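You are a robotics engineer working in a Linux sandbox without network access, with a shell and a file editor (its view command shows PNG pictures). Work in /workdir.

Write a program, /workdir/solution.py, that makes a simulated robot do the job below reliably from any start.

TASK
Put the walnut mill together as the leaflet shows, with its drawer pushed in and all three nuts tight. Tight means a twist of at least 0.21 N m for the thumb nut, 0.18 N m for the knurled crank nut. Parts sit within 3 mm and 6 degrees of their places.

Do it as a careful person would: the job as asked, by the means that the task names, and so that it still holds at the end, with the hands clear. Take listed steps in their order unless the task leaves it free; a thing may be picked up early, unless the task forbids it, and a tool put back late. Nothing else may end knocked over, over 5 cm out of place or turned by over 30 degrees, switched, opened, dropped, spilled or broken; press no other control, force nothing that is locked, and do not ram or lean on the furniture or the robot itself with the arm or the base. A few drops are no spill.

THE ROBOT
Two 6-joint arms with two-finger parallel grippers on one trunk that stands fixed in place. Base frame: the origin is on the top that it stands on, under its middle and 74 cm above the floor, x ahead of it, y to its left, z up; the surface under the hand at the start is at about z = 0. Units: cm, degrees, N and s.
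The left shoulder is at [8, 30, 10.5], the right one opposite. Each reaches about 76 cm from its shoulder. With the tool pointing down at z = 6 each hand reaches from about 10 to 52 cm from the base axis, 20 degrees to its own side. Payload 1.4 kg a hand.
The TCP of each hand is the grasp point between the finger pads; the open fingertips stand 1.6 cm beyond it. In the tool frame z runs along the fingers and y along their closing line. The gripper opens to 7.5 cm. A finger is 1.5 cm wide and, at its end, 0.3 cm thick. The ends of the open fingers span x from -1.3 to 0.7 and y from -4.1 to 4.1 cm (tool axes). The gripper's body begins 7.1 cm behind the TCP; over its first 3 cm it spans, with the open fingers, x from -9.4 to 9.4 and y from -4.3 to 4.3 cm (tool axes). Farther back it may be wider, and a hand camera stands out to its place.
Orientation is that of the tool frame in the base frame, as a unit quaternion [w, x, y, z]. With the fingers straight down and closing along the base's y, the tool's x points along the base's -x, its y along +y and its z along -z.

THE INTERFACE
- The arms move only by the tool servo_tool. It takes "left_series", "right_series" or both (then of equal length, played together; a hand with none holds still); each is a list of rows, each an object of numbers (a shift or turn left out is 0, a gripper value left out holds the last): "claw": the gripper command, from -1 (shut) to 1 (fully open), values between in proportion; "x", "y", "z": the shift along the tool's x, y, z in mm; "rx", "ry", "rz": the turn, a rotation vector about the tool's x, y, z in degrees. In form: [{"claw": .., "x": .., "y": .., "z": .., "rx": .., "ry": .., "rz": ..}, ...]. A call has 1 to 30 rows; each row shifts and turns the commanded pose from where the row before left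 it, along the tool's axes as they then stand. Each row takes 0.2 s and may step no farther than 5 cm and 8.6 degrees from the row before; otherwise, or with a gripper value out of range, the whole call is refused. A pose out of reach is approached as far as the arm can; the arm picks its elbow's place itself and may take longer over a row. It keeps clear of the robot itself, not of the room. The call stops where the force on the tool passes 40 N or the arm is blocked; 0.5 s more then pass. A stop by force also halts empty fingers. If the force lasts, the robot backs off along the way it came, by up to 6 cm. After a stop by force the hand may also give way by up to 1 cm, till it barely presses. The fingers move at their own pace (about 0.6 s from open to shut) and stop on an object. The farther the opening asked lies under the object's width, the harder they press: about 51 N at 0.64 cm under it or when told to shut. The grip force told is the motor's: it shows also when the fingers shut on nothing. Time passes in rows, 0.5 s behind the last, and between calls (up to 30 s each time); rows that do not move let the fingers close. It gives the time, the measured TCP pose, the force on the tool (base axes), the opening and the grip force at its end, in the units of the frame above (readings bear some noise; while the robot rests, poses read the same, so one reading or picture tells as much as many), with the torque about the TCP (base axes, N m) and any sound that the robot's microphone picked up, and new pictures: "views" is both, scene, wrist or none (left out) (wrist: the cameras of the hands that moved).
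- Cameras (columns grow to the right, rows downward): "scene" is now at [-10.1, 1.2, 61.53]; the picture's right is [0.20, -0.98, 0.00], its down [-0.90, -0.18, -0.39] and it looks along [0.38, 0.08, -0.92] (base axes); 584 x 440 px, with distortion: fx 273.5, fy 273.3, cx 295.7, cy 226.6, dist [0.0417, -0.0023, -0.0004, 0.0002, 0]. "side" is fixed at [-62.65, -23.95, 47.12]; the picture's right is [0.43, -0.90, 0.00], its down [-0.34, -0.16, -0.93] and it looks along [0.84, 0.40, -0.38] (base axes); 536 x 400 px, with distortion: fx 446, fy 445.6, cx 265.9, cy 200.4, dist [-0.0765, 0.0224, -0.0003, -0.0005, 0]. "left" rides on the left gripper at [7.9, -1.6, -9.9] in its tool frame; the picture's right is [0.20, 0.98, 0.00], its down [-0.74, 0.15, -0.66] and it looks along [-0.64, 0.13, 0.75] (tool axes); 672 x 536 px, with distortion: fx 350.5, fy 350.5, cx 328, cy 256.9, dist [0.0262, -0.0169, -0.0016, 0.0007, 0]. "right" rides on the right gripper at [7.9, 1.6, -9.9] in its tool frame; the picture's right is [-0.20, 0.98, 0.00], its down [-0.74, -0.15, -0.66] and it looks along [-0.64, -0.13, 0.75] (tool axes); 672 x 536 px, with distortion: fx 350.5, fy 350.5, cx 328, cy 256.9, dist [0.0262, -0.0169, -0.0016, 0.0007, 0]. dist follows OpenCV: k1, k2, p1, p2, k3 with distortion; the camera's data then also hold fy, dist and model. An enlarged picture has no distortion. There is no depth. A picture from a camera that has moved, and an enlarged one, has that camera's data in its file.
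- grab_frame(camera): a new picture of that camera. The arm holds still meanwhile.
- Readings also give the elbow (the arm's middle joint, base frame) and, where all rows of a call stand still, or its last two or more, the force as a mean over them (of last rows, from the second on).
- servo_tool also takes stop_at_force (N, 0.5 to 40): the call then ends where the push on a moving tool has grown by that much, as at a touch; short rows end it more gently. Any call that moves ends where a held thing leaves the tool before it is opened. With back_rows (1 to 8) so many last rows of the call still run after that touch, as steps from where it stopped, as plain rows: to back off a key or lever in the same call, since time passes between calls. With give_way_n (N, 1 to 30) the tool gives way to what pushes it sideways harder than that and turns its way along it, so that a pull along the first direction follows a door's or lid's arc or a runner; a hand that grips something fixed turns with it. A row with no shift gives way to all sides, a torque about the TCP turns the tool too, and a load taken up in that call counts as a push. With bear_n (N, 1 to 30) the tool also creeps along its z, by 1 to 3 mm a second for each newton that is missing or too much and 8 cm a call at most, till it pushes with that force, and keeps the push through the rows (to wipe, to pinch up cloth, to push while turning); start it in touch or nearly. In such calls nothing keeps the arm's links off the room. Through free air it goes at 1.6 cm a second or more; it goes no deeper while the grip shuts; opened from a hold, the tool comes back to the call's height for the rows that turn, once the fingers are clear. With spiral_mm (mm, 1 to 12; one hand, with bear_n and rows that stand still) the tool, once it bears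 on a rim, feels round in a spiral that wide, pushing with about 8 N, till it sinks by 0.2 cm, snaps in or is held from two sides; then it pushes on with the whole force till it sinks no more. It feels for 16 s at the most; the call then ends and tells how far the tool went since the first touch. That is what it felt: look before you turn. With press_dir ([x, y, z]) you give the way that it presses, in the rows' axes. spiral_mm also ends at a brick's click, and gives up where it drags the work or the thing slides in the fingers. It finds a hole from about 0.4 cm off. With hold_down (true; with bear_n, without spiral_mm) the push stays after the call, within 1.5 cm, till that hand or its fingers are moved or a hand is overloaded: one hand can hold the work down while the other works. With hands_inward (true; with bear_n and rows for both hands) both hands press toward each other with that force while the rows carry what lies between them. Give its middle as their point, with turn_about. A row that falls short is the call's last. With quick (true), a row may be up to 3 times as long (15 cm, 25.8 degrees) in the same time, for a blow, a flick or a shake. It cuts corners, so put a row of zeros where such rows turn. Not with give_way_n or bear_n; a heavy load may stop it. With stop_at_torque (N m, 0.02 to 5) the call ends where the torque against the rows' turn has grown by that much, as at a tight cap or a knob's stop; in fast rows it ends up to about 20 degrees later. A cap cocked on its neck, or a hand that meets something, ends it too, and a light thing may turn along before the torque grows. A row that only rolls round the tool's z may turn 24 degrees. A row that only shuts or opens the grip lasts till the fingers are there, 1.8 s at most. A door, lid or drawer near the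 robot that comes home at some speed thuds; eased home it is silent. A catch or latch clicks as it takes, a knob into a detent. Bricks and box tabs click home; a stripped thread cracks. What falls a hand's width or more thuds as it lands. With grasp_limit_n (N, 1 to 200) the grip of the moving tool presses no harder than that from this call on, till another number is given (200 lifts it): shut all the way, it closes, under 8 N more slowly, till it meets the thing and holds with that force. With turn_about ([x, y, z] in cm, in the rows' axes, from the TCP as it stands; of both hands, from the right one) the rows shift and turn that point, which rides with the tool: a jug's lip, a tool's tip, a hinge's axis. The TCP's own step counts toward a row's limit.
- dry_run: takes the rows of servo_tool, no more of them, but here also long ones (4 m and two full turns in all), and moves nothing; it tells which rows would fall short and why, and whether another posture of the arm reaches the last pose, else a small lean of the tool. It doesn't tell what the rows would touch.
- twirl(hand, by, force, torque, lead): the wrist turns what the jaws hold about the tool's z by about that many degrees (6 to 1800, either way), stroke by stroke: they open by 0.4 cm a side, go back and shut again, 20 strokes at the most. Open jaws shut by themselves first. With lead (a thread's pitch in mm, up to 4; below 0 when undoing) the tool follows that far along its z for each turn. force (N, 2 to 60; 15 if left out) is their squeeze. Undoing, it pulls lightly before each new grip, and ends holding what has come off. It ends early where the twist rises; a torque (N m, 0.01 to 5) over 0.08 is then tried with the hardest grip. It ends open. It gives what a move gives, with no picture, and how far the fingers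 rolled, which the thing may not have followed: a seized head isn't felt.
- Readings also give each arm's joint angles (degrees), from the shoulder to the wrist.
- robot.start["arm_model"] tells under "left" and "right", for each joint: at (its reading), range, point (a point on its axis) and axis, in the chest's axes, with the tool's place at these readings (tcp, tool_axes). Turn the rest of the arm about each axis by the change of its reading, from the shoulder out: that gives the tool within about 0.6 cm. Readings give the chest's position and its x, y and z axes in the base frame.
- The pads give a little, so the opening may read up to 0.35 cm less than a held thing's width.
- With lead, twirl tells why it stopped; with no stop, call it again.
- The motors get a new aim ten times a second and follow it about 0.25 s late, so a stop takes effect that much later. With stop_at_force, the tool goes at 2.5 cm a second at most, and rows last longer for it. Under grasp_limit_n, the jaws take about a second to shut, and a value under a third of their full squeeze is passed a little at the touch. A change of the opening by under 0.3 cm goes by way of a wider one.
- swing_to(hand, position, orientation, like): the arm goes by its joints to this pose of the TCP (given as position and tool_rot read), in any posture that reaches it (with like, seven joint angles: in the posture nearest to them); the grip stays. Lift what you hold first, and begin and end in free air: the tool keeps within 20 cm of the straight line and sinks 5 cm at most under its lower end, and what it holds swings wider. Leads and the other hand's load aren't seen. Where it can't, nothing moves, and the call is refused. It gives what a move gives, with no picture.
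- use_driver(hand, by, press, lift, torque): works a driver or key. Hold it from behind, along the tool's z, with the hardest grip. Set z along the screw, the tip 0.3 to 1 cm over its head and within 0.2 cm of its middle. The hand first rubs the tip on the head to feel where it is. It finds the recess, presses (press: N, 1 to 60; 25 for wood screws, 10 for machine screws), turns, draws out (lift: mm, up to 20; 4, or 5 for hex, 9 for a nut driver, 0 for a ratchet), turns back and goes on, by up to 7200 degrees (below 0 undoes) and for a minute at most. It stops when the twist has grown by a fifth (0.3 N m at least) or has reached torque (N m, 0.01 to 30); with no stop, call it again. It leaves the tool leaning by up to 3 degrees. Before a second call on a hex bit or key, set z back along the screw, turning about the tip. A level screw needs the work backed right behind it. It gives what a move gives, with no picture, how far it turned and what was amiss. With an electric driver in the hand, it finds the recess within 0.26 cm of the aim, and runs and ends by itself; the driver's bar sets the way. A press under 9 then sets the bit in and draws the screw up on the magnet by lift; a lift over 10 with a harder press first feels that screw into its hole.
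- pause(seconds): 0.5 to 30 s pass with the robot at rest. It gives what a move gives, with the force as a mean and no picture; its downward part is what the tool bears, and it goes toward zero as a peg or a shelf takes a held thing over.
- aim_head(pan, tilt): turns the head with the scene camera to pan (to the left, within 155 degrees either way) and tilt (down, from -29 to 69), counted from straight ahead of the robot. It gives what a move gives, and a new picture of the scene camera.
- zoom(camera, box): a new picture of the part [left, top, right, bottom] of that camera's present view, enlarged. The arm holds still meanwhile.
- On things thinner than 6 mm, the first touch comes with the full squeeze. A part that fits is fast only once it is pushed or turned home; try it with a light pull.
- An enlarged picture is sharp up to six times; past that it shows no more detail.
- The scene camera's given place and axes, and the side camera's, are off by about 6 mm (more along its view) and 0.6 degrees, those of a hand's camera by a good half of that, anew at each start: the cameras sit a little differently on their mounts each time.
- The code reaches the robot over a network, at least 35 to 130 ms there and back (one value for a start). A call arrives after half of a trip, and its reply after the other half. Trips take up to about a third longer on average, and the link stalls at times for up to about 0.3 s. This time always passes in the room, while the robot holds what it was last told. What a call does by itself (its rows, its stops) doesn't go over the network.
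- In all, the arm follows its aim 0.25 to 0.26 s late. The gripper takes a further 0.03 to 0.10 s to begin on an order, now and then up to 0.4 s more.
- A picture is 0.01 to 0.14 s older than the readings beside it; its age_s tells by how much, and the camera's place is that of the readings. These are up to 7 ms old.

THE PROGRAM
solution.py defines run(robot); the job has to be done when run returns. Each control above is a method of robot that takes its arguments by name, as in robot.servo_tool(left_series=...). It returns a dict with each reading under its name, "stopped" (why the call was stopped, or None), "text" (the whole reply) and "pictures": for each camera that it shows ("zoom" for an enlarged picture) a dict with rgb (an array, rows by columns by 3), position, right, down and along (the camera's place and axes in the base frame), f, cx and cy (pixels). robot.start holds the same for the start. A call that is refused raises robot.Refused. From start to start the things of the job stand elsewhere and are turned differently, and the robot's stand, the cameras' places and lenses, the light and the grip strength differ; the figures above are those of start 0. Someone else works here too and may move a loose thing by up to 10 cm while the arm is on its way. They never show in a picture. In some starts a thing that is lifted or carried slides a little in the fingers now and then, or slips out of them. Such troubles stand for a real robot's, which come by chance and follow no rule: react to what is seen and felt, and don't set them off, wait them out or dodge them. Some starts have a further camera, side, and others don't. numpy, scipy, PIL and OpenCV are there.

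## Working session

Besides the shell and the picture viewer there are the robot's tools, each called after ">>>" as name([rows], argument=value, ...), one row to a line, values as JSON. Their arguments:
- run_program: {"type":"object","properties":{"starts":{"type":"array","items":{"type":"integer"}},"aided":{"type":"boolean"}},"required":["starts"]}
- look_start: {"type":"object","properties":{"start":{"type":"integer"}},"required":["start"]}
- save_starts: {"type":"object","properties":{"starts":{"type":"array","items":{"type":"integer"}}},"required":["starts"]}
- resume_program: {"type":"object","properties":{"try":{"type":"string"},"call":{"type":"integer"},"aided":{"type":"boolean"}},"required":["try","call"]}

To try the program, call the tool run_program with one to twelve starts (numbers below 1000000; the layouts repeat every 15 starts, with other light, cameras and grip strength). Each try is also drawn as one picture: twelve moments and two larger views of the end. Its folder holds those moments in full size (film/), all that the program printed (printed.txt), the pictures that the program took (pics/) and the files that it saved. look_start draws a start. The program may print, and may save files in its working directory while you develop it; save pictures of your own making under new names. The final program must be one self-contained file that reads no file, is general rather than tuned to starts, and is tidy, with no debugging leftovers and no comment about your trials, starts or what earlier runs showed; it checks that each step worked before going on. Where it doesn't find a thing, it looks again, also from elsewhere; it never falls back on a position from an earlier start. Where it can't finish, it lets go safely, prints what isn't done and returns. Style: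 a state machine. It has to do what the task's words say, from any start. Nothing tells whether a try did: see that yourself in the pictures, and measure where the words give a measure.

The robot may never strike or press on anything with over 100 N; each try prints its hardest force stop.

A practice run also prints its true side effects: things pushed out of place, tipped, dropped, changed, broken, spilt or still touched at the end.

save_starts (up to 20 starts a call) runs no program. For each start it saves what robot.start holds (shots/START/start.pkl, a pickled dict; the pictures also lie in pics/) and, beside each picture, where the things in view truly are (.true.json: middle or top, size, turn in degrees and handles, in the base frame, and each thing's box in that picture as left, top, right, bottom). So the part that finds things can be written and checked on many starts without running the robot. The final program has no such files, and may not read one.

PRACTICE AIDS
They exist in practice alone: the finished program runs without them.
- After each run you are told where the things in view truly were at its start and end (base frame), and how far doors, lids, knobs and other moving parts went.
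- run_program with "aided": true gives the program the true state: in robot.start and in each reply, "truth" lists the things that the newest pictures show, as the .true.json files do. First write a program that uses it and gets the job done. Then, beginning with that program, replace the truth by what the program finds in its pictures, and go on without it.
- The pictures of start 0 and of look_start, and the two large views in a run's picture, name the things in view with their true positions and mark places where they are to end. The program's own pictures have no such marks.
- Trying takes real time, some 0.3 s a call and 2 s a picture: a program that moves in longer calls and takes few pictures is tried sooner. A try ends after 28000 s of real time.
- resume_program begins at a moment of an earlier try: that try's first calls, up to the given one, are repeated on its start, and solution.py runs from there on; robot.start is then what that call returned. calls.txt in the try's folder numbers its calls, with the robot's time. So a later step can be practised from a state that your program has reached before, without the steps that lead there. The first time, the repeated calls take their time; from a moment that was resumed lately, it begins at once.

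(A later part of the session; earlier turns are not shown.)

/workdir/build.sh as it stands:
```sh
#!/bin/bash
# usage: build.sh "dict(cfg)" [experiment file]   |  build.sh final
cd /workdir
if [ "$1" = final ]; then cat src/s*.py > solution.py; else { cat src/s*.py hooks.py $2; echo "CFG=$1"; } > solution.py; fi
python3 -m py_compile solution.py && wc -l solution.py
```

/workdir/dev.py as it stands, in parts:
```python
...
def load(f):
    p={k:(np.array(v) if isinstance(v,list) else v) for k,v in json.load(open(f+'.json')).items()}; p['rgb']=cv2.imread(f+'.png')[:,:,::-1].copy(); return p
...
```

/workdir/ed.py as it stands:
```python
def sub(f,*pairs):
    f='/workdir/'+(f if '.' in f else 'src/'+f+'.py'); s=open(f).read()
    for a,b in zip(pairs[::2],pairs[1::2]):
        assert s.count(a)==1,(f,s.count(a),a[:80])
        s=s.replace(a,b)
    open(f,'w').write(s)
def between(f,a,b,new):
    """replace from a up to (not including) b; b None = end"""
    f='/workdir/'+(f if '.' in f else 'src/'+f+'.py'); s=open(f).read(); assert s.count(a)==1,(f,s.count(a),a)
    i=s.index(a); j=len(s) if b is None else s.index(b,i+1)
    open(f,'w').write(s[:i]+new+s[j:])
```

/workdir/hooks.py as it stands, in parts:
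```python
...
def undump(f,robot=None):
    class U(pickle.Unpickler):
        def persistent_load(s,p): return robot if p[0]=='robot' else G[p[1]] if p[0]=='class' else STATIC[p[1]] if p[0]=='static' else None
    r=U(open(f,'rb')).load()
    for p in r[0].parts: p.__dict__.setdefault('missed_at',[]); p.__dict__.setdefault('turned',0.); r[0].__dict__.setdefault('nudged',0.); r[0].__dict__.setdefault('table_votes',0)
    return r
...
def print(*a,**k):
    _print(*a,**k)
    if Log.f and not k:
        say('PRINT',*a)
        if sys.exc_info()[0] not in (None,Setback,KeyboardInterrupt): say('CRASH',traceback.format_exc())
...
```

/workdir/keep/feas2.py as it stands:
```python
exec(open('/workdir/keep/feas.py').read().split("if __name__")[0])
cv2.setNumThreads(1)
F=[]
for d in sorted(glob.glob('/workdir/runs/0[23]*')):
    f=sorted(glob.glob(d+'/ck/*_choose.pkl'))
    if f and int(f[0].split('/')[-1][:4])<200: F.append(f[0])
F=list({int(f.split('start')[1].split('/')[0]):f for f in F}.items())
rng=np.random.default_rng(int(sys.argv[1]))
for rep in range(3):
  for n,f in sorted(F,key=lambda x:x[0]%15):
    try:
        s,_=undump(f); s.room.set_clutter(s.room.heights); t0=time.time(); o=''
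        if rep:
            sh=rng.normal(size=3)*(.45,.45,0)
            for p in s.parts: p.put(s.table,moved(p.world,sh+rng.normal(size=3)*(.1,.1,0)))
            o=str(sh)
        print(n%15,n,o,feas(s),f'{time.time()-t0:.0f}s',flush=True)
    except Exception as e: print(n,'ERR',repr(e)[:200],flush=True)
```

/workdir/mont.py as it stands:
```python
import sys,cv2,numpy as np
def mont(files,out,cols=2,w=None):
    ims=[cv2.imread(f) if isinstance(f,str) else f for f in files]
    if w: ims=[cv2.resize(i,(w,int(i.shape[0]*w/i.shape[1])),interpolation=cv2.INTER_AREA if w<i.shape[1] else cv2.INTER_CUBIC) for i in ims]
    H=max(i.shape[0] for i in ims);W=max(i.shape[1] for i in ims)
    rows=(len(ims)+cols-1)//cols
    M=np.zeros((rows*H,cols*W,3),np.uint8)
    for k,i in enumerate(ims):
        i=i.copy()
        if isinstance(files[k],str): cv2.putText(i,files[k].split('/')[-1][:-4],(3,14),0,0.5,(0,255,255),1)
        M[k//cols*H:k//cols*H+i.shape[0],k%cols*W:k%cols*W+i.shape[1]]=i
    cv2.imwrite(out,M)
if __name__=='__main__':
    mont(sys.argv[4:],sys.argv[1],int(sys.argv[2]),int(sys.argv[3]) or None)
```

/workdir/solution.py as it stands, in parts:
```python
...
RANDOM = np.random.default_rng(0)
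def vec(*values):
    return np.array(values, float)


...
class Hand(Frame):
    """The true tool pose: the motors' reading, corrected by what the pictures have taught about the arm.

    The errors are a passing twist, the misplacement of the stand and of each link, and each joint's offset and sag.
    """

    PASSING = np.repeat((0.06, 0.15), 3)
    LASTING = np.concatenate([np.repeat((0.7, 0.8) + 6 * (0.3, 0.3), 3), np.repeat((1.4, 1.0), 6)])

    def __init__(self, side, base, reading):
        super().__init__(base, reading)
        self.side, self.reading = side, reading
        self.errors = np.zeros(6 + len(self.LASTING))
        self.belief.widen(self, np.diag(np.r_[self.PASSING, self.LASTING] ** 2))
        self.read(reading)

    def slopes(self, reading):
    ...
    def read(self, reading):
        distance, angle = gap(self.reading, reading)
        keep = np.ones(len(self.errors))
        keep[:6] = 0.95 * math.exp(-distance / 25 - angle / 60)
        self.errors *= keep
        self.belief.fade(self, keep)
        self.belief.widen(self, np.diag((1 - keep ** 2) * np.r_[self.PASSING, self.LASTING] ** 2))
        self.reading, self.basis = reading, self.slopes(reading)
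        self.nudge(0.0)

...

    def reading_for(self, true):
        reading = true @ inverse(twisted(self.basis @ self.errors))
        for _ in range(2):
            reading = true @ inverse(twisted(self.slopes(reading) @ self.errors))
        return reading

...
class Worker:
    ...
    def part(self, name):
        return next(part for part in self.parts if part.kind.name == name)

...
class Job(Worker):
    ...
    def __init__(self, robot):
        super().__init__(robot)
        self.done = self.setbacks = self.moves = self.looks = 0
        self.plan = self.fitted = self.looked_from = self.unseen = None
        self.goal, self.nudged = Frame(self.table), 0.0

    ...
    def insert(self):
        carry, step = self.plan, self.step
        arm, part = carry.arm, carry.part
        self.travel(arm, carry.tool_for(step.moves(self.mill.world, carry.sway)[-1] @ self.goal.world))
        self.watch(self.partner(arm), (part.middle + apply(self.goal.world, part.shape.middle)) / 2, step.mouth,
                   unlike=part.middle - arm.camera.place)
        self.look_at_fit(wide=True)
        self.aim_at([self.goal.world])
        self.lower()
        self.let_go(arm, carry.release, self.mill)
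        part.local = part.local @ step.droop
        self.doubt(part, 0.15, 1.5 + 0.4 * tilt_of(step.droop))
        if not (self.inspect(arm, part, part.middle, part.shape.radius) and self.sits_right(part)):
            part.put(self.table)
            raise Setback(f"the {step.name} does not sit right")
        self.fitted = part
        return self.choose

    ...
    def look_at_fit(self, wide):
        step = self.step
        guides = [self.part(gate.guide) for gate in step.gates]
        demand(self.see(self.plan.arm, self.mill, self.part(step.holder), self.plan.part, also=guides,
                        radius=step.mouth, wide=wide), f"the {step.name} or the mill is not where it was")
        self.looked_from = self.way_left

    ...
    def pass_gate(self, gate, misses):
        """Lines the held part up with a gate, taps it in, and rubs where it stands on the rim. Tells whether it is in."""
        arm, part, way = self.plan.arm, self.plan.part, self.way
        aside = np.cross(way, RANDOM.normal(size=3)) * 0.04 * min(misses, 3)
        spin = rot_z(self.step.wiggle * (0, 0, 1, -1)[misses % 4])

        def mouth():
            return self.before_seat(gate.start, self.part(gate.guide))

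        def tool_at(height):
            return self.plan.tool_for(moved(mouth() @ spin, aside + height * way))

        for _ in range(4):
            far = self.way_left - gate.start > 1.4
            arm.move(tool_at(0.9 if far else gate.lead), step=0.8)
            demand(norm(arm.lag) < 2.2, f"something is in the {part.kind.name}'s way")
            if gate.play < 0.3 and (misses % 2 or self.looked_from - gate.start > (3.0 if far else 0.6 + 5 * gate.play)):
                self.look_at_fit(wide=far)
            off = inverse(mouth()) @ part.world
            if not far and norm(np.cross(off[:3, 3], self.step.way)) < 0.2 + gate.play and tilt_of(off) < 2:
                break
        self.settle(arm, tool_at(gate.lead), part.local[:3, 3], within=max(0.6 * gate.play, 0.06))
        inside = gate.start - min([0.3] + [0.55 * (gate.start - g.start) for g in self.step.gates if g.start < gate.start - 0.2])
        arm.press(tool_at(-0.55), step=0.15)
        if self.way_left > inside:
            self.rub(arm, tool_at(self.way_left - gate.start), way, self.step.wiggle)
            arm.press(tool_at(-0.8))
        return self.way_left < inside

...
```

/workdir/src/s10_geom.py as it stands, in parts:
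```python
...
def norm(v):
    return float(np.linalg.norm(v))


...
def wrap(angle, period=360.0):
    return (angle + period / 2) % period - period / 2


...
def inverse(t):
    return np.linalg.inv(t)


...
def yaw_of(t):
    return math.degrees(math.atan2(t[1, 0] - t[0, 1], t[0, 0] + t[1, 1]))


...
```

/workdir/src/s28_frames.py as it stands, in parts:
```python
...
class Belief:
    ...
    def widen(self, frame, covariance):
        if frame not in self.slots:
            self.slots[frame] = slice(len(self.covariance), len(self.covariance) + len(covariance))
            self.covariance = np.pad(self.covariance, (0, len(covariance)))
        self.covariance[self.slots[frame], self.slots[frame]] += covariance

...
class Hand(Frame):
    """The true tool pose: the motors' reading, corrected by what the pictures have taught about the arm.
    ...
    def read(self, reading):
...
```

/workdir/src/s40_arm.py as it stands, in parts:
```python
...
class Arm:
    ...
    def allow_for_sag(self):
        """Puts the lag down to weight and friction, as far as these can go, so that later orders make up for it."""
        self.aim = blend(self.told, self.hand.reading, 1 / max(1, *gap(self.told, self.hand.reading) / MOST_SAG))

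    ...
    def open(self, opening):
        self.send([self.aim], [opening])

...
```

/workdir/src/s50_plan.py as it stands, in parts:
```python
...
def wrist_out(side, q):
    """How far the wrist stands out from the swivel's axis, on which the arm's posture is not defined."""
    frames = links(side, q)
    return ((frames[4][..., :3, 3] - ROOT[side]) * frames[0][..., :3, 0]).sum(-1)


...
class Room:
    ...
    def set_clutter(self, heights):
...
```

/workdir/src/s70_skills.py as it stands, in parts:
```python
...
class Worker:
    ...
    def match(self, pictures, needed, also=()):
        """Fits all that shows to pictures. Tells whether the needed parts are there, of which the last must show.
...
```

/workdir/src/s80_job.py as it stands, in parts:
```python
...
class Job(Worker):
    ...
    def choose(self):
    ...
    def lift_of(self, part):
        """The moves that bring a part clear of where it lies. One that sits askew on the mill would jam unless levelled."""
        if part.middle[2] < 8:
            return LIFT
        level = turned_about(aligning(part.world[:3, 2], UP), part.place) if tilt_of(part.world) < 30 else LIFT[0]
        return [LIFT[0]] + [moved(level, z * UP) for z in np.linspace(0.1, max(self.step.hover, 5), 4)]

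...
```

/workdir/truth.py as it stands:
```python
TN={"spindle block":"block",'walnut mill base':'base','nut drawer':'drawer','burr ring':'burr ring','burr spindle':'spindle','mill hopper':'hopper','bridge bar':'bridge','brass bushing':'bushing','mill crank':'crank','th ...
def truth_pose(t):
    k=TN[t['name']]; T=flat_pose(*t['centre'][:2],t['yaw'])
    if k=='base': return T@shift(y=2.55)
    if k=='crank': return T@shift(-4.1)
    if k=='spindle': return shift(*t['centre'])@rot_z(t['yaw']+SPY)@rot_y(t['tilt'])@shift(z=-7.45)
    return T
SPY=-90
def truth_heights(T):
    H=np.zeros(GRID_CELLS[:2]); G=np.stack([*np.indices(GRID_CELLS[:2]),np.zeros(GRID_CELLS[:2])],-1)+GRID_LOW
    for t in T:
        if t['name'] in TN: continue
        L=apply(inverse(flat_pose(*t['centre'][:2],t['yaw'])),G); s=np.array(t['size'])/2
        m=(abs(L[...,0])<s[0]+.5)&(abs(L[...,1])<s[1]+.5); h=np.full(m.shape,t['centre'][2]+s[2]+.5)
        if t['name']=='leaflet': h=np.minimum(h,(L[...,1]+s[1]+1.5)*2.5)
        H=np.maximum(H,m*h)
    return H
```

```bash
cd /workdir; cat > /tmp/a.py <<'E'
exec(open('dev.py').read())
cv2.setNumThreads(1)
E=[]
for d in sorted(glob.glob('runs/03[012]*'))[int(sys.argv[1])::2]:
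    L=pickle.load(open(d+'/log.pkl','rb')); prev=False
    for f in sorted(glob.glob(d+'/look/????.pkl')):
        n=int(f[-8:-4]); s,P,needed,a,k=undump(f); fit=len(needed)==3; first=fit and not prev; prev=fit
        if not first: continue
        o=[]
        for share in (0,.1):
            s,P,needed,a,k=undump(f); b=needed[-1]; hand=b.parent
            tr=lambda nm:[t for m,_,_,r in L if n-4<=m<=n for t in r.get('truth') or [] if TN.get(t['name'])==nm]
            if not tr(b.kind.name) or not tr('base'): break
            hand.belief.widen(hand,np.diag(share*np.r_[Hand.PASSING,Hand.LASTING]**2)); r=s.match(P,needed,*a,**k)
            t=min(tr(b.kind.name),key=lambda t:norm(t['centre']-b.middle)); o.append((t['centre']-b.middle-(tr('base')[-1]['centre']-s.mill.middle))+9*(not r))
        if o:
            E.append(o)
            if abs(np.array(o)).max()>.28: print(d[-7:],n,b.kind.name,len(P),*o,flush=True)
print(len(E),np.median(abs(np.array(E)),0))
E
python3 /tmp/a.py 0 > /tmp/o0 & python3 /tmp/a.py 1 > /tmp/o1; wait; cat /tmp/o0 /tmp/o1
```

```text
start38 231 spindle 2 [ 0.15  0.08 -1.1 ] [ 0.13 -0.12 -0.13]
start38 396 spindle 3 [ 0.05 -0.02 -0.33] [ 0.05 -0.02 -0.33]
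start42 722 crank 4 [-0.26  0.01 -0.11] [-0.47 -0.11 -0.07]
83 [[0.04 0.05 0.08]
 [0.04 0.06 0.07]]
start86 232 hopper 3 [ 0.06 -0.15 -0.3 ] [ 0.02 -0.14 -0.24]
start48 287 hopper 4 [ 0.31  0.17 -0.11] [ 0.21  0.13 -0.12]
start53 319 spindle 2 [ 0.35 -0.12 -0.63] [ 0.01 -0.16 -0.09]
67 [[0.06 0.04 0.09]
 [0.05 0.04 0.08]]
```

```bash
cd /workdir; cat > /tmp/e.py <<'E'
from ed import *
sub('s28_frames','''    def reading_for(self, true):''','''    def mistrust(self):
        """Adds doubt, so that the next pictures can overrule what was learnt in other postures."""
        self.belief.widen(self, 0.1 * np.diag(self.SPREAD ** 2))

    def reading_for(self, true):''',
'''    PASSING = np.repeat((0.06, 0.15), 3)
    LASTING = np.concatenate([np.repeat((0.7, 0.8) + 6 * (0.3, 0.3), 3), np.repeat((1.4, 1.0), 6)])
''','''    SPREAD = np.r_[np.repeat((0.06, 0.15) + (0.7, 0.8) + 6 * (0.3, 0.3), 3), np.repeat((1.4, 1.0), 6)]
''','np.zeros(6 + len(self.LASTING))','np.zeros(len(self.SPREAD))',
'np.diag(np.r_[self.PASSING, self.LASTING] ** 2)','np.diag(self.SPREAD ** 2)',
'* np.r_[self.PASSING, self.LASTING] ** 2','* self.SPREAD ** 2')
sub('s80_job','''        self.look_at_fit(wide=True)
''','''        arm.hand.mistrust()
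        self.look_at_fit(wide=True)
''',
'''        aside = np.cross(way, RANDOM.normal(size=3)) * 0.04 * min(misses, 3)
''','''        if misses == 0:
            self.drift = np.zeros(3)
        elif misses % 4 == 3:
            arm.hand.mistrust()
        aside = np.cross(way, RANDOM.normal(size=3)) * 0.04 * min(misses, 3) - self.drift
''',
'''        if self.way_left > inside:
''','''        if self.way_left > inside:
            landed = part.place - mouth()[:3, 3]
            self.drift = np.clip(self.drift + 0.5 * (landed - landed @ way * way), -0.3, 0.3)
''',
'self.looked_from = self.unseen = None','self.looked_from = self.unseen = self.drift = None')
E
PYTHONPATH=. python3 /tmp/e.py; ./build.sh final; python3 -m pyflakes solution.py 2>&1 | head; python3 - <<'E'
import re,ast,collections
s=open('/workdir/solution.py').read(); t=ast.parse(s)
W=collections.Counter(re.findall(r'[A-Za-z_]\w*',s))
names=set()
for n in ast.walk(t):
    if isinstance(n,(ast.FunctionDef,ast.ClassDef)): names.add(n.name)
    if isinstance(n,ast.Name) and isinstance(n.ctx,ast.Store): names.add(n.id)
    if isinstance(n,ast.Attribute) and isinstance(n.ctx,ast.Store): names.add(n.attr)
    if isinstance(n,ast.alias): names.add(n.asname or n.name)
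loads={n.id for n in ast.walk(t) if isinstance(n,ast.Name) and isinstance(n.ctx,ast.Load)}|{n.attr for n in ast.walk(t) if isinstance(n,ast.Attribute) and isinstance(n.ctx,ast.Load)}
print(names-loads)
for f in ast.walk(t):
    if isinstance(f,ast.FunctionDef):
        st={n.id for n in ast.walk(f) if isinstance(n,ast.Name) and isinstance(n.ctx,ast.Store)}|{a.arg for a in f.args.args}; ld={n.id for n in ast.walk(f) if isinstance(n,ast.Name) and isinstance(n.ctx,ast.Load)}
        if st-ld-{'_','self'}: print(f.name,st-ld)
print(collections.Counter(len(l)//5*5 for l in s.split('\n') if len(l)>115))
E
```

```text
2791 solution.py
python3.13: No module named pyflakes
{'_', 'joints_from_reading', 'run'}
outline {'eye'}
Counter({115: 32, 120: 32, 125: 15})
```

```bash
cd /workdir; cat > /tmp/e.py <<'E'
from ed import *
between('s10_geom','def joints_from_reading','def links','')
E
PYTHONPATH=. python3 /tmp/e.py; (python3 keep/feas2.py 5 > /tmp/feas.txt 2>&1 &) ; cat > /tmp/a.py <<'E'
exec(open('dev.py').read())
cv2.setNumThreads(1)
print(wrist_out('left',vec(0,-35,100,55,0,0)),wrist_out('left',vec(0,-25,80,70,0,0)),wrist_out('left',vec(0,-35,100,60,0,0)))
s,_=undump(glob.glob('runs/032_start45/ck/0985_choose.pkl')[0]); s.room.set_clutter(s.room.heights); t0=time.time()
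print(s.choose().__name__,s.plan.cost,wrap(yaw_of(inverse(s.mill.world)@s.plan.goal),180),time.time()-t0,(s.lift_of(s.plan.part)[1:]@s.plan.part.world)[0]); 
for a in s.arms.values(): a.allow_for_sag()
for d,n in (('032_start47',0),('032_start46',0),('032_start48',0)):
    for l in open(f'runs/{d}/trace.txt'):
        if 'PRINT' in l: print(d,l.strip())
E
python3 /tmp/a.py; sleep 120; cat /tmp/feas.txt | cut -c1-250
```

```text
12.935001280290958 13.5323694847581 12.588138420024649
fetch 5.268648383117833 -80.2854911359683 5.391258716583252 [[-0.47  0.88 -0.   30.83]
 [-0.88 -0.47  0.    8.79]
 [-0.   -0.    1.   20.  ]
 [ 0.    0.    0.    1.  ]]
032_start47 106 PRINT survey: the left arm was stopped on its way
032_start47 176 PRINT nudge: the left arm was stopped on its way
032_start47 271 PRINT insert: the right arm was stopped on its way
032_start47 278 PRINT unload: the right arm finds no clear way
032_start47 284 PRINT unload: the right arm finds no clear way
032_start47 292 PRINT unload: the right arm finds no clear way
032_start47 300 PRINT unload: the right arm finds no clear way
032_start47 300 PRINT until 1 595
032_start46 586 PRINT insert: the left arm was stopped on its way
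032_start46 595 PRINT unload: the left arm was stopped on its way
032_start46 1090 PRINT The mill is put together.
032_start48 757 PRINT insert: the right arm was stopped on its way
032_start48 763 PRINT set_down: the right arm was stopped on its way
032_start48 768 PRINT set_down: the right arm was stopped on its way
032_start48 773 PRINT set_down: the right arm was stopped on its way
032_start48 778 PRINT set_down: the right arm was stopped on its way
032_start48 778 PRINT until 9 1933
0 30  drawer:<1.5>(thumb n)L3><1.5>L6@0/l3 burr ri:L7@40 spindle:R15>R6@60 hopper:L2@50 bridge:R13>R6@30 bushing:R3@40 thumb n:R1@35/r5@36x105 thumb n:R6@45/l6@24x120 crank:R8@50 crank n:L1@35/l7@36x98 89s
```

```bash
cd /workdir; ./build.sh "dict(until='s.setbacks>=6 or time.time()-t0>4500')"; cp -r src bak/src_k
```

```text
2937 solution.py
```

>>> run_program(starts=[52,68,62,63,60,49,50,67,55,57,58,61], aided=true)

```text
start 52: the program ran to its end; ended at 1483 s after 993 calls; force stops 0; side effects: none; picture: runs/034_start52/film.png
truly, at the start (base frame, cm): walnut mill base middle [41.8, 8.0, 9.4], turned 150.0 degrees; nut drawer middle [43.7, 35.6, 2.3], turned -153.0 degrees; burr ring middle [26.3, 25.6, 1.0], turned 71.0 degrees; burr spindle middle [24.8, 14.9, 1.2], turned 127.0 degrees; mill hopper middle [64.3, 29.5, 2.7], turned 124.0 degrees; bridge bar middle [36.6, -27.3, 0.5], turned 169.0 degrees; brass bushing middle [37.0, 25.5, 1.1], turned -28.0 degrees; mill crank middle [13.8, -5.0, 2.2], turned 54.0 degrees; thumb nut middle [16.3, 5.8, 0.7], turned 120.0 degrees; thumb nut middle [6.6, -14.4, 0.7], turned 100.0 degrees; knurled crank nut middle [17.2, 22.9, 0.7], turned -54.0 degrees; bag of walnuts middle [20.5, -38.9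, 9.5], turned -147.0 degrees; spindle block middle [30.1, -6.0, 1.5], turned -135.0 degrees; leaflet middle [60.4, -5.5, 13.3], turned -138.0 degrees; tea tin middle [2.5, -59.8, 5.8], turned -124.0 degrees
truly, at the end (base frame, cm): walnut mill base middle [41.8, 8.0, 9.4], turned 150.0 degrees; nut drawer middle [41.8, 7.8, 3.9], turned 150.0 degrees; burr ring middle [40.6, 5.8, 10.8], turned -30.0 degrees; burr spindle middle [40.5, 5.8, 14.1], turned -17.0 degrees; mill hopper middle [40.6, 5.8, 13.3], turned 56.0 degrees; bridge bar middle [40.5, 5.9, 16.5], turned -30.0 degrees; brass bushing middle [40.5, 5.8, 17.1], turned -45.0 degrees; mill crank middle [39.6, 1.7, 21.3], turned -102.0 degrees; thumb nut middle [36.0, 8.5, 17.7], turned 77.0 degrees; thumb nut middle [45.1, 3.2, 17.7], turned 132.0 degrees; knurled crank nut middle [40.5, 5.7, 20.7], turned 167.0 degrees; bag of walnuts middle [20.5, -38.9, 9.5], turned -147.0 degrees; spindle block middle [30.1, -6.0, 1.5], turned -135.0 degrees; leaflet middle [60.4, -5.5, 13.3], turned -138.0 degrees; tea tin middle [2.5, -59.8, 5.8], turned -124.0 degrees
The mill is put together.

start 68: the program ran to its end; ended at 1697 s after 1084 calls; force stops 0; side effects: none; picture: runs/034_start68/film.png
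truly, at the start (base frame, cm): walnut mill base middle [16.1, 13.7, 9.4], turned -86.0 degrees; nut drawer middle [24.2, 34.9, 2.3], turned 132.0 degrees; burr ring middle [6.6, 53.3, 1.0], turned 113.0 degrees; burr spindle middle [43.7, 22.1, 1.2], turned 36.0 degrees; mill hopper middle [46.1, 55.3, 2.7], turned 89.0 degrees; bridge bar middle [38.8, -7.3, 0.5], turned -95.0 degrees; brass bushing middle [40.5, 40.2, 1.1], turned -121.0 degrees; mill crank middle [13.5, -8.4, 2.2], turned 102.0 degrees; thumb nut middle [31.6, 23.3, 0.7], turned 91.0 degrees; thumb nut middle [47.2, 11.8, 0.7], turned -80.0 degrees; knurled crank nut middle [53.5, -2.7, 0.7], turned 84.0 degrees; bag of walnuts middle [57.0, -23.0, 9.5], turned -102.0 degrees; leaflet middle [62.2, 21.7, 13.3], turned -91.0 degrees; spindle block middle [40.5, 7.0, 1.5], turned -90.0 degrees; chocolate baklava middle [43.2, -58.1, 1.7], turned -60.0 degrees; baklava tray middle [33.0, -66.0, 0.6], turned -90.0 degrees
truly, at the end (base frame, cm): walnut mill base middle [16.0, 13.8, 9.4], turned -87.0 degrees; nut drawer middle [16.3, 13.7, 3.9], turned -87.0 degrees; burr ring middle [18.5, 13.9, 10.8], turned -87.0 degrees; burr spindle middle [18.5, 13.9, 14.1], turned 105.0 degrees; mill hopper middle [18.5, 13.8, 13.3], turned 39.0 degrees; bridge bar middle [18.5, 13.9, 16.5], turned -87.0 degrees; brass bushing middle [18.5, 14.0, 17.1], turned -166.0 degrees; mill crank middle [22.5, 15.4, 21.3], turned 20.0 degrees; thumb nut middle [18.3, 19.2, 17.7], turned 15.0 degrees; thumb nut middle [18.8, 8.6, 17.7], turned -82.0 degrees; knurled crank nut middle [18.6, 14.0, 20.7], turned 20.0 degrees; bag of walnuts middle [57.0, -23.0, 9.5], turned -102.0 degrees; tea tin middle [59.0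, -50.5, 5.8], turned -79.0 degrees; walnut baklava middle [36.4, -58.1, 1.7], turned -60.0 degrees; pistachio baklava middle [29.6, -58.1, 1.7], turned -60.0 degrees; chocolate baklava middle [43.2, -58.1, 1.7], turned -60.0 degrees
fetch: the spindle is not in the hand
fetch: the crank is not where it was
The mill is put together.

start 62: the program did not end by itself; ended at 418 s after 245 calls; force stops 0; side effects: none; picture: runs/034_start62/film.png
truly, at the start (base frame, cm): walnut mill base middle [17.1, -5.4, 9.4], turned -67.0 degrees; nut drawer middle [28.5, 16.9, 2.3], turned -94.0 degrees; burr ring middle [35.1, 37.9, 1.0], turned 146.0 degrees; burr spindle middle [46.2, -25.3, 1.2], turned 160.0 degrees; mill hopper middle [43.3, 4.5, 2.7], turned -32.0 degrees; bridge bar middle [19.7, -37.8, 0.5], turned -90.0 degrees; brass bushing middle [13.8, 13.6, 1.1], turned -138.0 degrees; mill crank middle [47.4, -42.1, 2.2], turned -117.0 degrees; thumb nut middle [32.6, -20.8, 0.7], turned 65.0 degrees; thumb nut middle [20.8, -49.0, 0.7], turned -134.0 degrees; knurled crank nut middle [17.3, 8.2, 0.7], turned 73.0 degrees; spindle block middle [41.1, -22.2, 1.5], turned -92.0 degrees; cinnamon tin middle [57.0, 40.0, 6.4], turned -79.0 degrees; bag of walnuts middle [57.0, -53.0, 9.5], turned -102.0 degrees; leaflet middle [61.7, -5.3, 13.3], turned -90.0 degrees
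truly, at the end (base frame, cm): walnut mill base middle [17.1, -5.4, 9.4], turned -67.0 degrees; nut drawer middle [17.3, -5.3, 3.9], turned -67.0 degrees; burr ring middle [19.4, -4.4, 10.8], turned 113.0 degrees; burr spindle middle [42.8, -27.3, 3.0], turned 171.0 degrees; mill hopper middle [43.3, 4.5, 2.7], turned -32.0 degrees; bridge bar middle [19.7, -37.8, 0.5], turned -90.0 degrees; brass bushing middle [13.8, 13.6, 1.1], turned -138.0 degrees; mill crank middle [47.4, -42.1, 2.2], turned -117.0 degrees; thumb nut middle [32.6, -20.8, 0.7], turned 65.0 degrees; thumb nut middle [20.8, -49.0, 0.7], turned -134.0 degrees; knurled crank nut middle [17.3, 8.2, 0.7], turned 73.0 degrees; cinnamon tin middle [57.0, 40.0, 6.4], turned -79.0 degrees; spindle block middle [41.1, -22.1, 1.5], turned -92.0 degrees; bag of walnuts middle [57.0, -53.0, 9.5], turned -102.0 degrees
set_down: the right arm was stopped on its way
fetch: the spindle is not where it was
fetch: the spindle is not where it was

start 63: the program ran to its end; ended at 1613 s after 1054 calls; force stops 0; side effects: none; picture: runs/034_start63/film.png
truly, at the start (base frame, cm): walnut mill base middle [34.8, 4.0, 9.4], turned 128.0 degrees; nut drawer middle [52.6, 46.2, 2.3], turned -70.0 degrees; burr ring middle [44.8, 30.8, 1.0], turned 67.0 degrees; burr spindle middle [22.1, 20.7, 1.2], turned 120.0 degrees; mill hopper middle [66.4, 17.9, 2.7], turned -32.0 degrees; bridge bar middle [12.7, -13.4, 0.5], turned -14.0 degrees; brass bushing middle [65.0, 40.0, 1.1], turned 149.0 degrees; mill crank middle [-6.1, -9.6, 2.2], turned -27.0 degrees; thumb nut middle [28.9, -25.7, 0.7], turned -150.0 degrees; thumb nut middle [13.9, 9.9, 0.7], turned 34.0 degrees; knurled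 crank nut middle [44.4, 17.9, 0.7], turned -1.0 degrees; spindle block middle [26.5, -9.5, 1.5], turned -135.0 degrees; bag of walnuts middle [17.0, -42.4, 9.5], turned -147.0 degrees; leaflet middle [53.8, -10.3, 13.3], turned -131.0 degrees; cinnamon tin middle [82.7, 23.3, 6.4], turned -124.0 degrees
truly, at the end (base frame, cm): walnut mill base middle [34.8, 4.0, 9.4], turned 128.0 degrees; nut drawer middle [34.6, 3.8, 3.9], turned 128.0 degrees; burr ring middle [32.9, 2.5, 10.8], turned 128.0 degrees; burr spindle middle [32.8, 2.3, 14.1], turned 77.0 degrees; mill hopper middle [33.0, 2.5, 13.3], turned -16.0 degrees; bridge bar middle [32.9, 2.4, 16.5], turned -52.0 degrees; brass bushing middle [32.9, 2.3, 17.1], turned 86.0 degrees; mill crank middle [32.3, -1.9, 21.3], turned -98.0 degrees; thumb nut middle [36.1, -1.7, 17.7], turned -91.0 degrees; thumb nut middle [29.6, 6.6, 17.7], turned -77.0 degrees; knurled crank nut middle [32.9, 2.2, 20.7], turned 172.0 degrees; bag of walnuts middle [17.0, -42.4, 9.5], turned -147.0 degrees; spindle block middle [26.5, -9.5, 1.5], turned -135.0 degrees; leaflet middle [53.8, -10.3, 13.3], turned -131.0 degrees
fetch: the burr ring is not where it was
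check_drawer: the drawer does not show
The mill is put together.

start 60: the program ran to its end; ended at 1943 s after 1314 calls; force stops 0; side effects: none; picture: runs/034_start60/film.png
truly, at the start (base frame, cm): walnut mill base middle [28.7, 10.0, 9.4], turned -131.0 degrees; nut drawer middle [49.1, 19.0, 2.3], turned -114.0 degrees; burr ring middle [41.8, 46.5, 1.0], turned 126.0 degrees; burr spindle middle [-7.0, -9.9, 1.2], turned 51.0 degrees; mill hopper middle [45.5, 36.1, 2.7], turned -45.0 degrees; bridge bar middle [15.1, -19.8, 0.5], turned -7.0 degrees; brass bushing middle [41.6, 0.4, 1.1], turned -69.0 degrees; mill crank middle [5.5, -5.6, 2.2], turned -136.0 degrees; thumb nut middle [16.4, 20.4, 0.7], turned 61.0 degrees; thumb nut middle [33.5, -5.9, 0.7], turned -134.0 degrees; knurled crank nut middle [30.6, 34.2, 0.7], turned 67.0 degrees; bag of walnuts middle [17.0, -42.4, 9.5], turned -147.0 degrees; spindle block middle [26.5, -9.5, 1.5], turned -135.0 degrees; leaflet middle [59.3, -2.9, 13.3], turned -138.0 degrees; cinnamon tin middle [82.7, 23.3, 6.4], turned -124.0 degrees
truly, at the end (base frame, cm): walnut mill base middle [28.7, 10.0, 9.4], turned -131.0 degrees; nut drawer middle [25.1, 13.4, 3.9], turned -134.0 degrees; burr ring middle [30.6, 8.3, 10.8], turned 48.0 degrees; burr spindle middle [30.6, 8.2, 14.1], turned 71.0 degrees; mill hopper middle [30.6, 8.3, 13.3], turned -120.0 degrees; bridge bar middle [30.6, 8.2, 16.5], turned -131.0 degrees; brass bushing middle [30.6, 8.1, 17.1], turned -86.0 degrees; mill crank middle [29.5, 4.0, 21.3], turned -105.0 degrees; thumb nut middle [27.1, 4.4, 17.7], turned -16.0 degrees; thumb nut middle [34.1, 12.3, 17.7], turned 87.0 degrees; knurled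 crank nut middle [30.6, 8.0, 20.7], turned -105.0 degrees; bag of walnuts middle [17.0, -42.4, 9.5], turned -147.0 degrees; spindle block middle [26.4, -9.6, 1.5], turned -135.0 degrees
fetch: the drawer is not where it was
fetch: the bridge sits badly in the hand
fetch: the thumb nut is not where it was
fetch: the thumb nut is not where it was
fetch: the thumb nut is not where it was
choose: no drawer is to be seen
choose: no drawer is to be seen
choose: no drawer is to be seen
choose: no drawer is to be seen
choose: no drawer is to be seen
choose: no drawer is to be seen
until 11 3692

start 49: the program ran to its end; ended at 1293 s after 907 calls; force stops 0; side effects: none; picture: runs/034_start49/film.png
truly, at the start (base frame, cm): walnut mill base middle [19.3, 18.8, 9.4], turned -87.0 degrees; nut drawer middle [42.3, 37.9, 2.3], turned 162.0 degrees; burr ring middle [44.7, 7.1, 1.0], turned 77.0 degrees; burr spindle middle [9.9, -13.2, 1.8], turned 126.0 degrees; mill hopper middle [66.1, 33.0, 2.7], turned -13.0 degrees; bridge bar middle [20.0, -25.0, 0.5], turned 63.0 degrees; brass bushing middle [26.8, 2.6, 1.1], turned -60.0 degrees; mill crank middle [32.2, -4.9, 2.2], turned 132.0 degrees; thumb nut middle [33.3, 8.7, 0.7], turned -168.0 degrees; thumb nut middle [37.2, -1.1, 0.7], turned 65.0 degrees; knurled crank nut middle [14.1, -10.7, 0.7], turned -116.0 degrees; bag of walnuts middle [17.0, -42.4, 9.5], turned -147.0 degrees; spindle block middle [26.5, -9.5, 1.5], turned -135.0 degrees; leaflet middle [55.8, -9.2, 13.3], turned -132.0 degrees; cinnamon tin middle [82.7, 23.3, 6.4], turned -124.0 degrees
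truly, at the end (base frame, cm): walnut mill base middle [18.4, 14.5, 9.4], turned -65.0 degrees; nut drawer middle [18.6, 14.7, 3.9], turned -65.0 degrees; burr ring middle [20.7, 15.6, 10.8], turned 114.0 degrees; burr spindle middle [20.6, 15.5, 14.1], turned 121.0 degrees; mill hopper middle [20.8, 15.7, 13.3], turned -25.0 degrees; bridge bar middle [20.6, 15.6, 16.5], turned 115.0 degrees; brass bushing middle [20.5, 15.5, 17.1], turned -22.0 degrees; mill crank middle [16.6, 13.1, 20.4], turned -149.0 degrees; thumb nut middle [18.5, 20.4, 17.7], turned 117.0 degrees; thumb nut middle [22.9, 10.8, 17.7], turned 14.0 degrees; knurled crank nut middle [14.1, -10.7, 0.7], turned -115.0 degrees; bag of walnuts middle [17.0, -42.4, 9.5], turned -147.0 degrees
choose: the hands find no way to fit the crank nut
choose: the hands find no way to fit the crank nut
choose: the hands find no way to fit the crank nut
choose: the hands find no way to fit the crank nut
choose: the hands find no way to fit the crank nut
choose: the hands find no way to fit the crank nut
until 10 2528

start 50: the program ran to its end; ended at 1448 s after 983 calls; force stops 0; side effects: none; picture: runs/034_start50/film.png
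truly, at the start (base frame, cm): walnut mill base middle [28.8, 19.3, 9.4], turned 171.0 degrees; nut drawer middle [52.6, 27.6, 2.3], turned -141.0 degrees; burr ring middle [64.4, 22.4, 1.0], turned -54.0 degrees; burr spindle middle [15.7, -4.9, 1.2], turned -156.0 degrees; mill hopper middle [61.3, 40.6, 2.7], turned 67.0 degrees; bridge bar middle [9.1, -18.1, 0.5], turned -71.0 degrees; brass bushing middle [30.1, 41.4, 1.1], turned -103.0 degrees; mill crank middle [44.6, 2.7, 2.2], turned 13.0 degrees; thumb nut middle [25.5, -16.9, 0.7], turned -95.0 degrees; thumb nut middle [34.2, 0.0, 0.7], turned -52.0 degrees; knurled crank nut middle [49.9, 17.5, 0.7], turned 127.0 degrees; bag of walnuts middle [20.5, -38.9, 9.5], turned -147.0 degrees; spindle block middle [30.1, -6.0, 1.5], turned -135.0 degrees; leaflet middle [56.8, -9.3, 13.3], turned -132.0 degrees; tea tin middle [2.5, -59.8, 5.8], turned -124.0 degrees
truly, at the end (base frame, cm): walnut mill base middle [28.8, 19.3, 9.4], turned 171.0 degrees; nut drawer middle [28.8, 19.0, 3.9], turned 171.0 degrees; burr ring middle [28.5, 16.8, 10.8], turned -9.0 degrees; burr spindle middle [28.3, 16.7, 14.1], turned 161.0 degrees; mill hopper middle [28.5, 16.8, 13.3], turned -3.0 degrees; bridge bar middle [28.4, 16.8, 16.5], turned 171.0 degrees; brass bushing middle [28.3, 16.7, 17.1], turned -144.0 degrees; mill crank middle [27.1, 12.7, 21.3], turned -106.0 degrees; thumb nut middle [23.2, 17.6, 17.7], turned -124.0 degrees; thumb nut middle [33.6, 16.0, 17.7], turned -164.0 degrees; knurled crank nut middle [28.3, 16.6, 20.7], turned 74.0 degrees; bag of walnuts middle [20.5, -38.9, 9.5], turned -147.0 degrees; spindle block middle [30.1, -6.0, 1.5], turned -135.0 degrees; leaflet middle [56.8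, -9.3, 13.3], turned -132.0 degrees
The mill is put together.

start 67: the program ran to its end; ended at 1624 s after 1076 calls; force stops 0; side effects: none; picture: runs/034_start67/film.png
truly, at the start (base frame, cm): walnut mill base middle [41.8, 8.0, 9.4], turned 150.0 degrees; nut drawer middle [43.7, 35.6, 2.3], turned -153.0 degrees; burr ring middle [26.3, 25.6, 1.0], turned 71.0 degrees; burr spindle middle [24.8, 14.9, 1.2], turned 127.0 degrees; mill hopper middle [64.3, 29.5, 2.7], turned 124.0 degrees; bridge bar middle [36.6, -27.3, 0.5], turned 169.0 degrees; brass bushing middle [37.0, 25.5, 1.1], turned -28.0 degrees; mill crank middle [13.8, -5.0, 2.2], turned 54.0 degrees; thumb nut middle [16.3, 5.8, 0.7], turned 120.0 degrees; thumb nut middle [6.6, -14.4, 0.7], turned 100.0 degrees; knurled crank nut middle [17.2, 22.9, 0.7], turned -54.0 degrees; bag of walnuts middle [20.5, -38.9, 9.5], turned -147.0 degrees; spindle block middle [30.1, -6.0, 1.5], turned -135.0 degrees; leaflet middle [60.4, -5.5, 13.3], turned -138.0 degrees
truly, at the end (base frame, cm): walnut mill base middle [41.8, 8.0, 9.4], turned 150.0 degrees; nut drawer middle [41.7, 7.8, 3.9], turned 150.0 degrees; burr ring middle [40.6, 5.8, 10.8], turned -30.0 degrees; burr spindle middle [40.6, 5.8, 14.1], turned 27.0 degrees; mill hopper middle [40.6, 5.8, 13.3], turned 51.0 degrees; bridge bar middle [40.6, 5.9, 16.5], turned -31.0 degrees; brass bushing middle [40.6, 5.7, 17.1], turned -46.0 degrees; mill crank middle [42.9, 2.1, 21.3], turned -58.0 degrees; thumb nut middle [36.0, 8.5, 17.7], turned 73.0 degrees; thumb nut middle [45.1, 3.2, 17.7], turned 131.0 degrees; knurled crank nut middle [40.7, 5.7, 20.7], turned 167.0 degrees; bag of walnuts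 middle [20.5, -38.9, 9.5], turned -147.0 degrees; spindle block middle [30.1, -6.0, 1.5], turned -135.0 degrees; leaflet middle [60.4, -5.5, 13.3], turned -138.0 degrees
The mill is put together.

start 55: the program ran to its end; ended at 1509 s after 952 calls; force stops 0; side effects: none; picture: runs/034_start55/film.png
truly, at the start (base frame, cm): walnut mill base middle [34.4, 25.3, 9.4], turned 61.0 degrees; nut drawer middle [57.4, 43.8, 2.3], turned -177.0 degrees; burr ring middle [40.2, 41.9, 1.0], turned 55.0 degrees; burr spindle middle [35.5, 3.5, 1.2], turned -121.0 degrees; mill hopper middle [48.7, 11.9, 2.7], turned 115.0 degrees; bridge bar middle [4.4, -14.1, 0.5], turned 37.0 degrees; brass bushing middle [49.8, 29.9, 1.1], turned -111.0 degrees; mill crank middle [16.7, -3.4, 2.2], turned 23.0 degrees; thumb nut middle [18.4, -13.6, 0.7], turned 20.0 degrees; thumb nut middle [40.5, 4.2, 0.7], turned -9.0 degrees; knurled crank nut middle [33.4, -22.4, 0.7], turned 52.0 degrees; bag of walnuts middle [20.5, -38.9, 9.5], turned -147.0 degrees; spindle block middle [30.1, -6.0, 1.5], turned -135.0 degrees; leaflet middle [59.9, -5.3, 13.3], turned -132.0 degrees; tea tin middle [2.5, -59.8, 5.8], turned -124.0 degrees
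truly, at the end (base frame, cm): walnut mill base middle [34.4, 25.3, 9.4], turned 61.0 degrees; nut drawer middle [34.2, 25.4, 3.9], turned 62.0 degrees; burr ring middle [32.2, 26.5, 10.8], turned 61.0 degrees; burr spindle middle [32.2, 26.5, 14.1], turned 31.0 degrees; mill hopper middle [32.2, 26.6, 13.3], turned 95.0 degrees; bridge bar middle [32.2, 26.6, 16.5], turned -119.0 degrees; brass bushing middle [32.2, 26.5, 17.1], turned -13.0 degrees; mill crank middle [34.7, 23.0, 21.3], turned -55.0 degrees; thumb nut middle [29.6, 21.9, 17.7], turned 27.0 degrees; thumb nut middle [34.7, 31.1, 17.7], turned -32.0 degrees; knurled crank nut middle [32.3, 26.4, 20.7], turned 32.0 degrees; bag of walnuts middle [20.5, -38.9, 9.5], turned -147.0 degrees
The mill is put together.

start 57: the program ran to its end; ended at 1481 s after 941 calls; force stops 0; side effects: none; picture: runs/034_start57/film.png
truly, at the start (base frame, cm): walnut mill base middle [26.8, 12.1, 9.4], turned -139.0 degrees; nut drawer middle [36.6, 28.3, 2.3], turned 141.0 degrees; burr ring middle [55.4, 45.2, 1.0], turned 3.0 degrees; burr spindle middle [9.3, -10.2, 1.2], turned 112.0 degrees; mill hopper middle [51.6, 18.2, 2.7], turned -98.0 degrees; bridge bar middle [29.9, -15.6, 0.5], turned 46.0 degrees; brass bushing middle [53.5, 33.6, 1.1], turned 80.0 degrees; mill crank middle [14.9, -15.1, 2.2], turned 75.0 degrees; thumb nut middle [44.5, 4.4, 0.7], turned -44.0 degrees; thumb nut middle [15.9, 0.9, 0.7], turned -62.0 degrees; knurled crank nut middle [41.9, -1.1, 0.7], turned -2.0 degrees; bag of walnuts middle [17.0, -42.4, 9.5], turned -147.0 degrees; spindle block middle [26.5, -9.5, 1.5], turned -135.0 degrees; leaflet middle [52.8, -13.8, 13.3], turned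 -133.0 degrees; cinnamon tin middle [82.7, 23.3, 6.4], turned -124.0 degrees
truly, at the end (base frame, cm): walnut mill base middle [26.8, 12.1, 9.4], turned -139.0 degrees; nut drawer middle [26.8, 11.8, 3.9], turned -139.0 degrees; burr ring middle [28.4, 10.2, 10.8], turned -140.0 degrees; burr spindle middle [28.4, 10.3, 14.1], turned -13.0 degrees; mill hopper middle [28.5, 10.1, 13.3], turned -100.0 degrees; bridge bar middle [28.4, 10.2, 16.5], turned 41.0 degrees; brass bushing middle [28.4, 10.3, 17.1], turned 27.0 degrees; mill crank middle [29.1, 14.4, 21.4], turned 81.0 degrees; thumb nut middle [24.4, 6.7, 17.7], turned -91.0 degrees; thumb nut middle [32.4, 13.7, 17.7], turned -123.0 degrees; knurled crank nut middle [28.4, 10.3, 20.7], turned -12.0 degrees; bag of walnuts middle [17.0, -42.4, 9.5], turned -147.0 degrees; spindle block middle [26.5, -9.5, 1.5], turned -135.0 degrees; leaflet middle [52.8, -13.8, 13.3], turned -133.0 degrees
The mill is put together.

start 58: the program ran to its end; ended at 1891 s after 1195 calls; force stops 0; side effects: none; picture: runs/034_start58/film.png
truly, at the start (base frame, cm): walnut mill base middle [40.2, -2.6, 9.4], turned 2.0 degrees; nut drawer middle [22.6, -3.9, 2.3], turned 106.0 degrees; burr ring middle [20.0, 9.3, 1.0], turned -95.0 degrees; burr spindle middle [26.9, 12.9, 1.2], turned -13.0 degrees; mill hopper middle [4.5, 11.6, 2.7], turned 100.0 degrees; bridge bar middle [65.1, -8.3, 0.5], turned 51.0 degrees; brass bushing middle [31.2, -17.4, 1.1], turned 4.0 degrees; mill crank middle [54.4, -4.7, 2.2], turned 105.0 degrees; thumb nut middle [62.3, 7.3, 0.7], turned -66.0 degrees; thumb nut middle [49.0, 18.0, 0.7], turned -39.0 degrees; knurled crank nut middle [38.0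, 10.9, 0.7], turned 42.0 degrees; leaflet middle [34.3, 35.4, 13.3], turned 0.0 degrees; spindle block middle [53.0, 10.5, 1.5], turned 0.0 degrees; cinnamon tin middle [-10.0, 27.0, 6.4], turned 11.0 degrees
truly, at the end (base frame, cm): walnut mill base middle [40.2, -2.6, 9.4], turned 2.0 degrees; nut drawer middle [40.1, -2.4, 3.9], turned 2.0 degrees; burr spindle middle [40.2, -0.1, 14.1], turned 12.0 degrees; mill hopper middle [40.1, 0.0, 13.3], turned 42.0 degrees; bridge bar middle [40.2, -0.1, 16.5], turned 3.0 degrees; brass bushing middle [40.1, -0.1, 17.1], turned 18.0 degrees; mill crank middle [39.2, 4.0, 21.4], turned 103.0 degrees; thumb nut middle [34.8, -0.3, 17.7], turned -100.0 degrees; thumb nut middle [45.4, 0.1, 17.7], turned -89.0 degrees; knurled crank nut middle [40.1, 0.0, 20.7], turned 13.0 degrees; leaflet middle [34.4, 35.4, 13.3], turned 0.0 degrees; spindle block middle [53.0, 10.5, 1.5], turned 0.0 degrees
fetch: the bridge is not where it was
The mill is put together.

start 61: the program ran to its end; ended at 1491 s after 1030 calls; force stops 0; side effects: none; picture: runs/034_start61/film.png
truly, at the start (base frame, cm): walnut mill base middle [29.1, 14.8, 9.4], turned 85.0 degrees; nut drawer middle [42.3, 29.3, 2.3], turned -131.0 degrees; burr ring middle [56.0, 33.6, 1.0], turned -82.0 degrees; burr spindle middle [9.9, 5.6, 1.2], turned 49.0 degrees; mill hopper middle [61.3, 22.2, 2.7], turned -38.0 degrees; bridge bar middle [17.7, -20.9, 0.5], turned -132.0 degrees; brass bushing middle [39.2, -0.8, 1.1], turned -131.0 degrees; mill crank middle [4.1, -17.8, 2.2], turned 43.0 degrees; thumb nut middle [20.3, 2.7, 0.7], turned -137.0 degrees; thumb nut middle [23.0, -3.5, 0.7], turned -144.0 degrees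; knurled crank nut middle [43.7, 4.8, 0.7], turned 14.0 degrees; bag of walnuts middle [17.0, -42.4, 9.5], turned -147.0 degrees; spindle block middle [26.5, -9.5, 1.5], turned -135.0 degrees; leaflet middle [48.9, -12.3, 13.3], turned -141.0 degrees; cinnamon tin middle [82.7, 23.3, 6.4], turned -124.0 degrees
truly, at the end (base frame, cm): walnut mill base middle [29.1, 14.8, 9.4], turned 85.0 degrees; nut drawer middle [28.9, 14.9, 3.9], turned 85.0 degrees; burr ring middle [26.7, 15.0, 10.8], turned -95.0 degrees; burr spindle middle [26.7, 15.0, 14.1], turned 92.0 degrees; mill hopper middle [26.7, 14.9, 13.3], turned -57.0 degrees; bridge bar middle [26.6, 15.0, 16.5], turned 86.0 degrees; brass bushing middle [26.7, 15.0, 17.1], turned -79.0 degrees; mill crank middle [30.9, 15.5, 21.4], turned 7.0 degrees; thumb nut middle [26.2, 9.7, 17.7], turned 171.0 degrees; thumb nut middle [27.1, 20.3, 17.7], turned -174.0 degrees; knurled crank nut middle [26.8, 15.0, 20.7], turned -83.0 degrees; bag of walnuts middle [17.0, -42.4, 9.5], turned -147.0 degrees; leaflet middle [48.9, -12.3, 13.3], turned -141.0 degrees; spindle block middle [26.5, -9.5, 1.5], turned -135.0 degrees; tea tin middle [-1.1, -63.3, 5.8], turned -124.0 degrees
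fetch: the crank nut is not where it was
The mill is put together.
```

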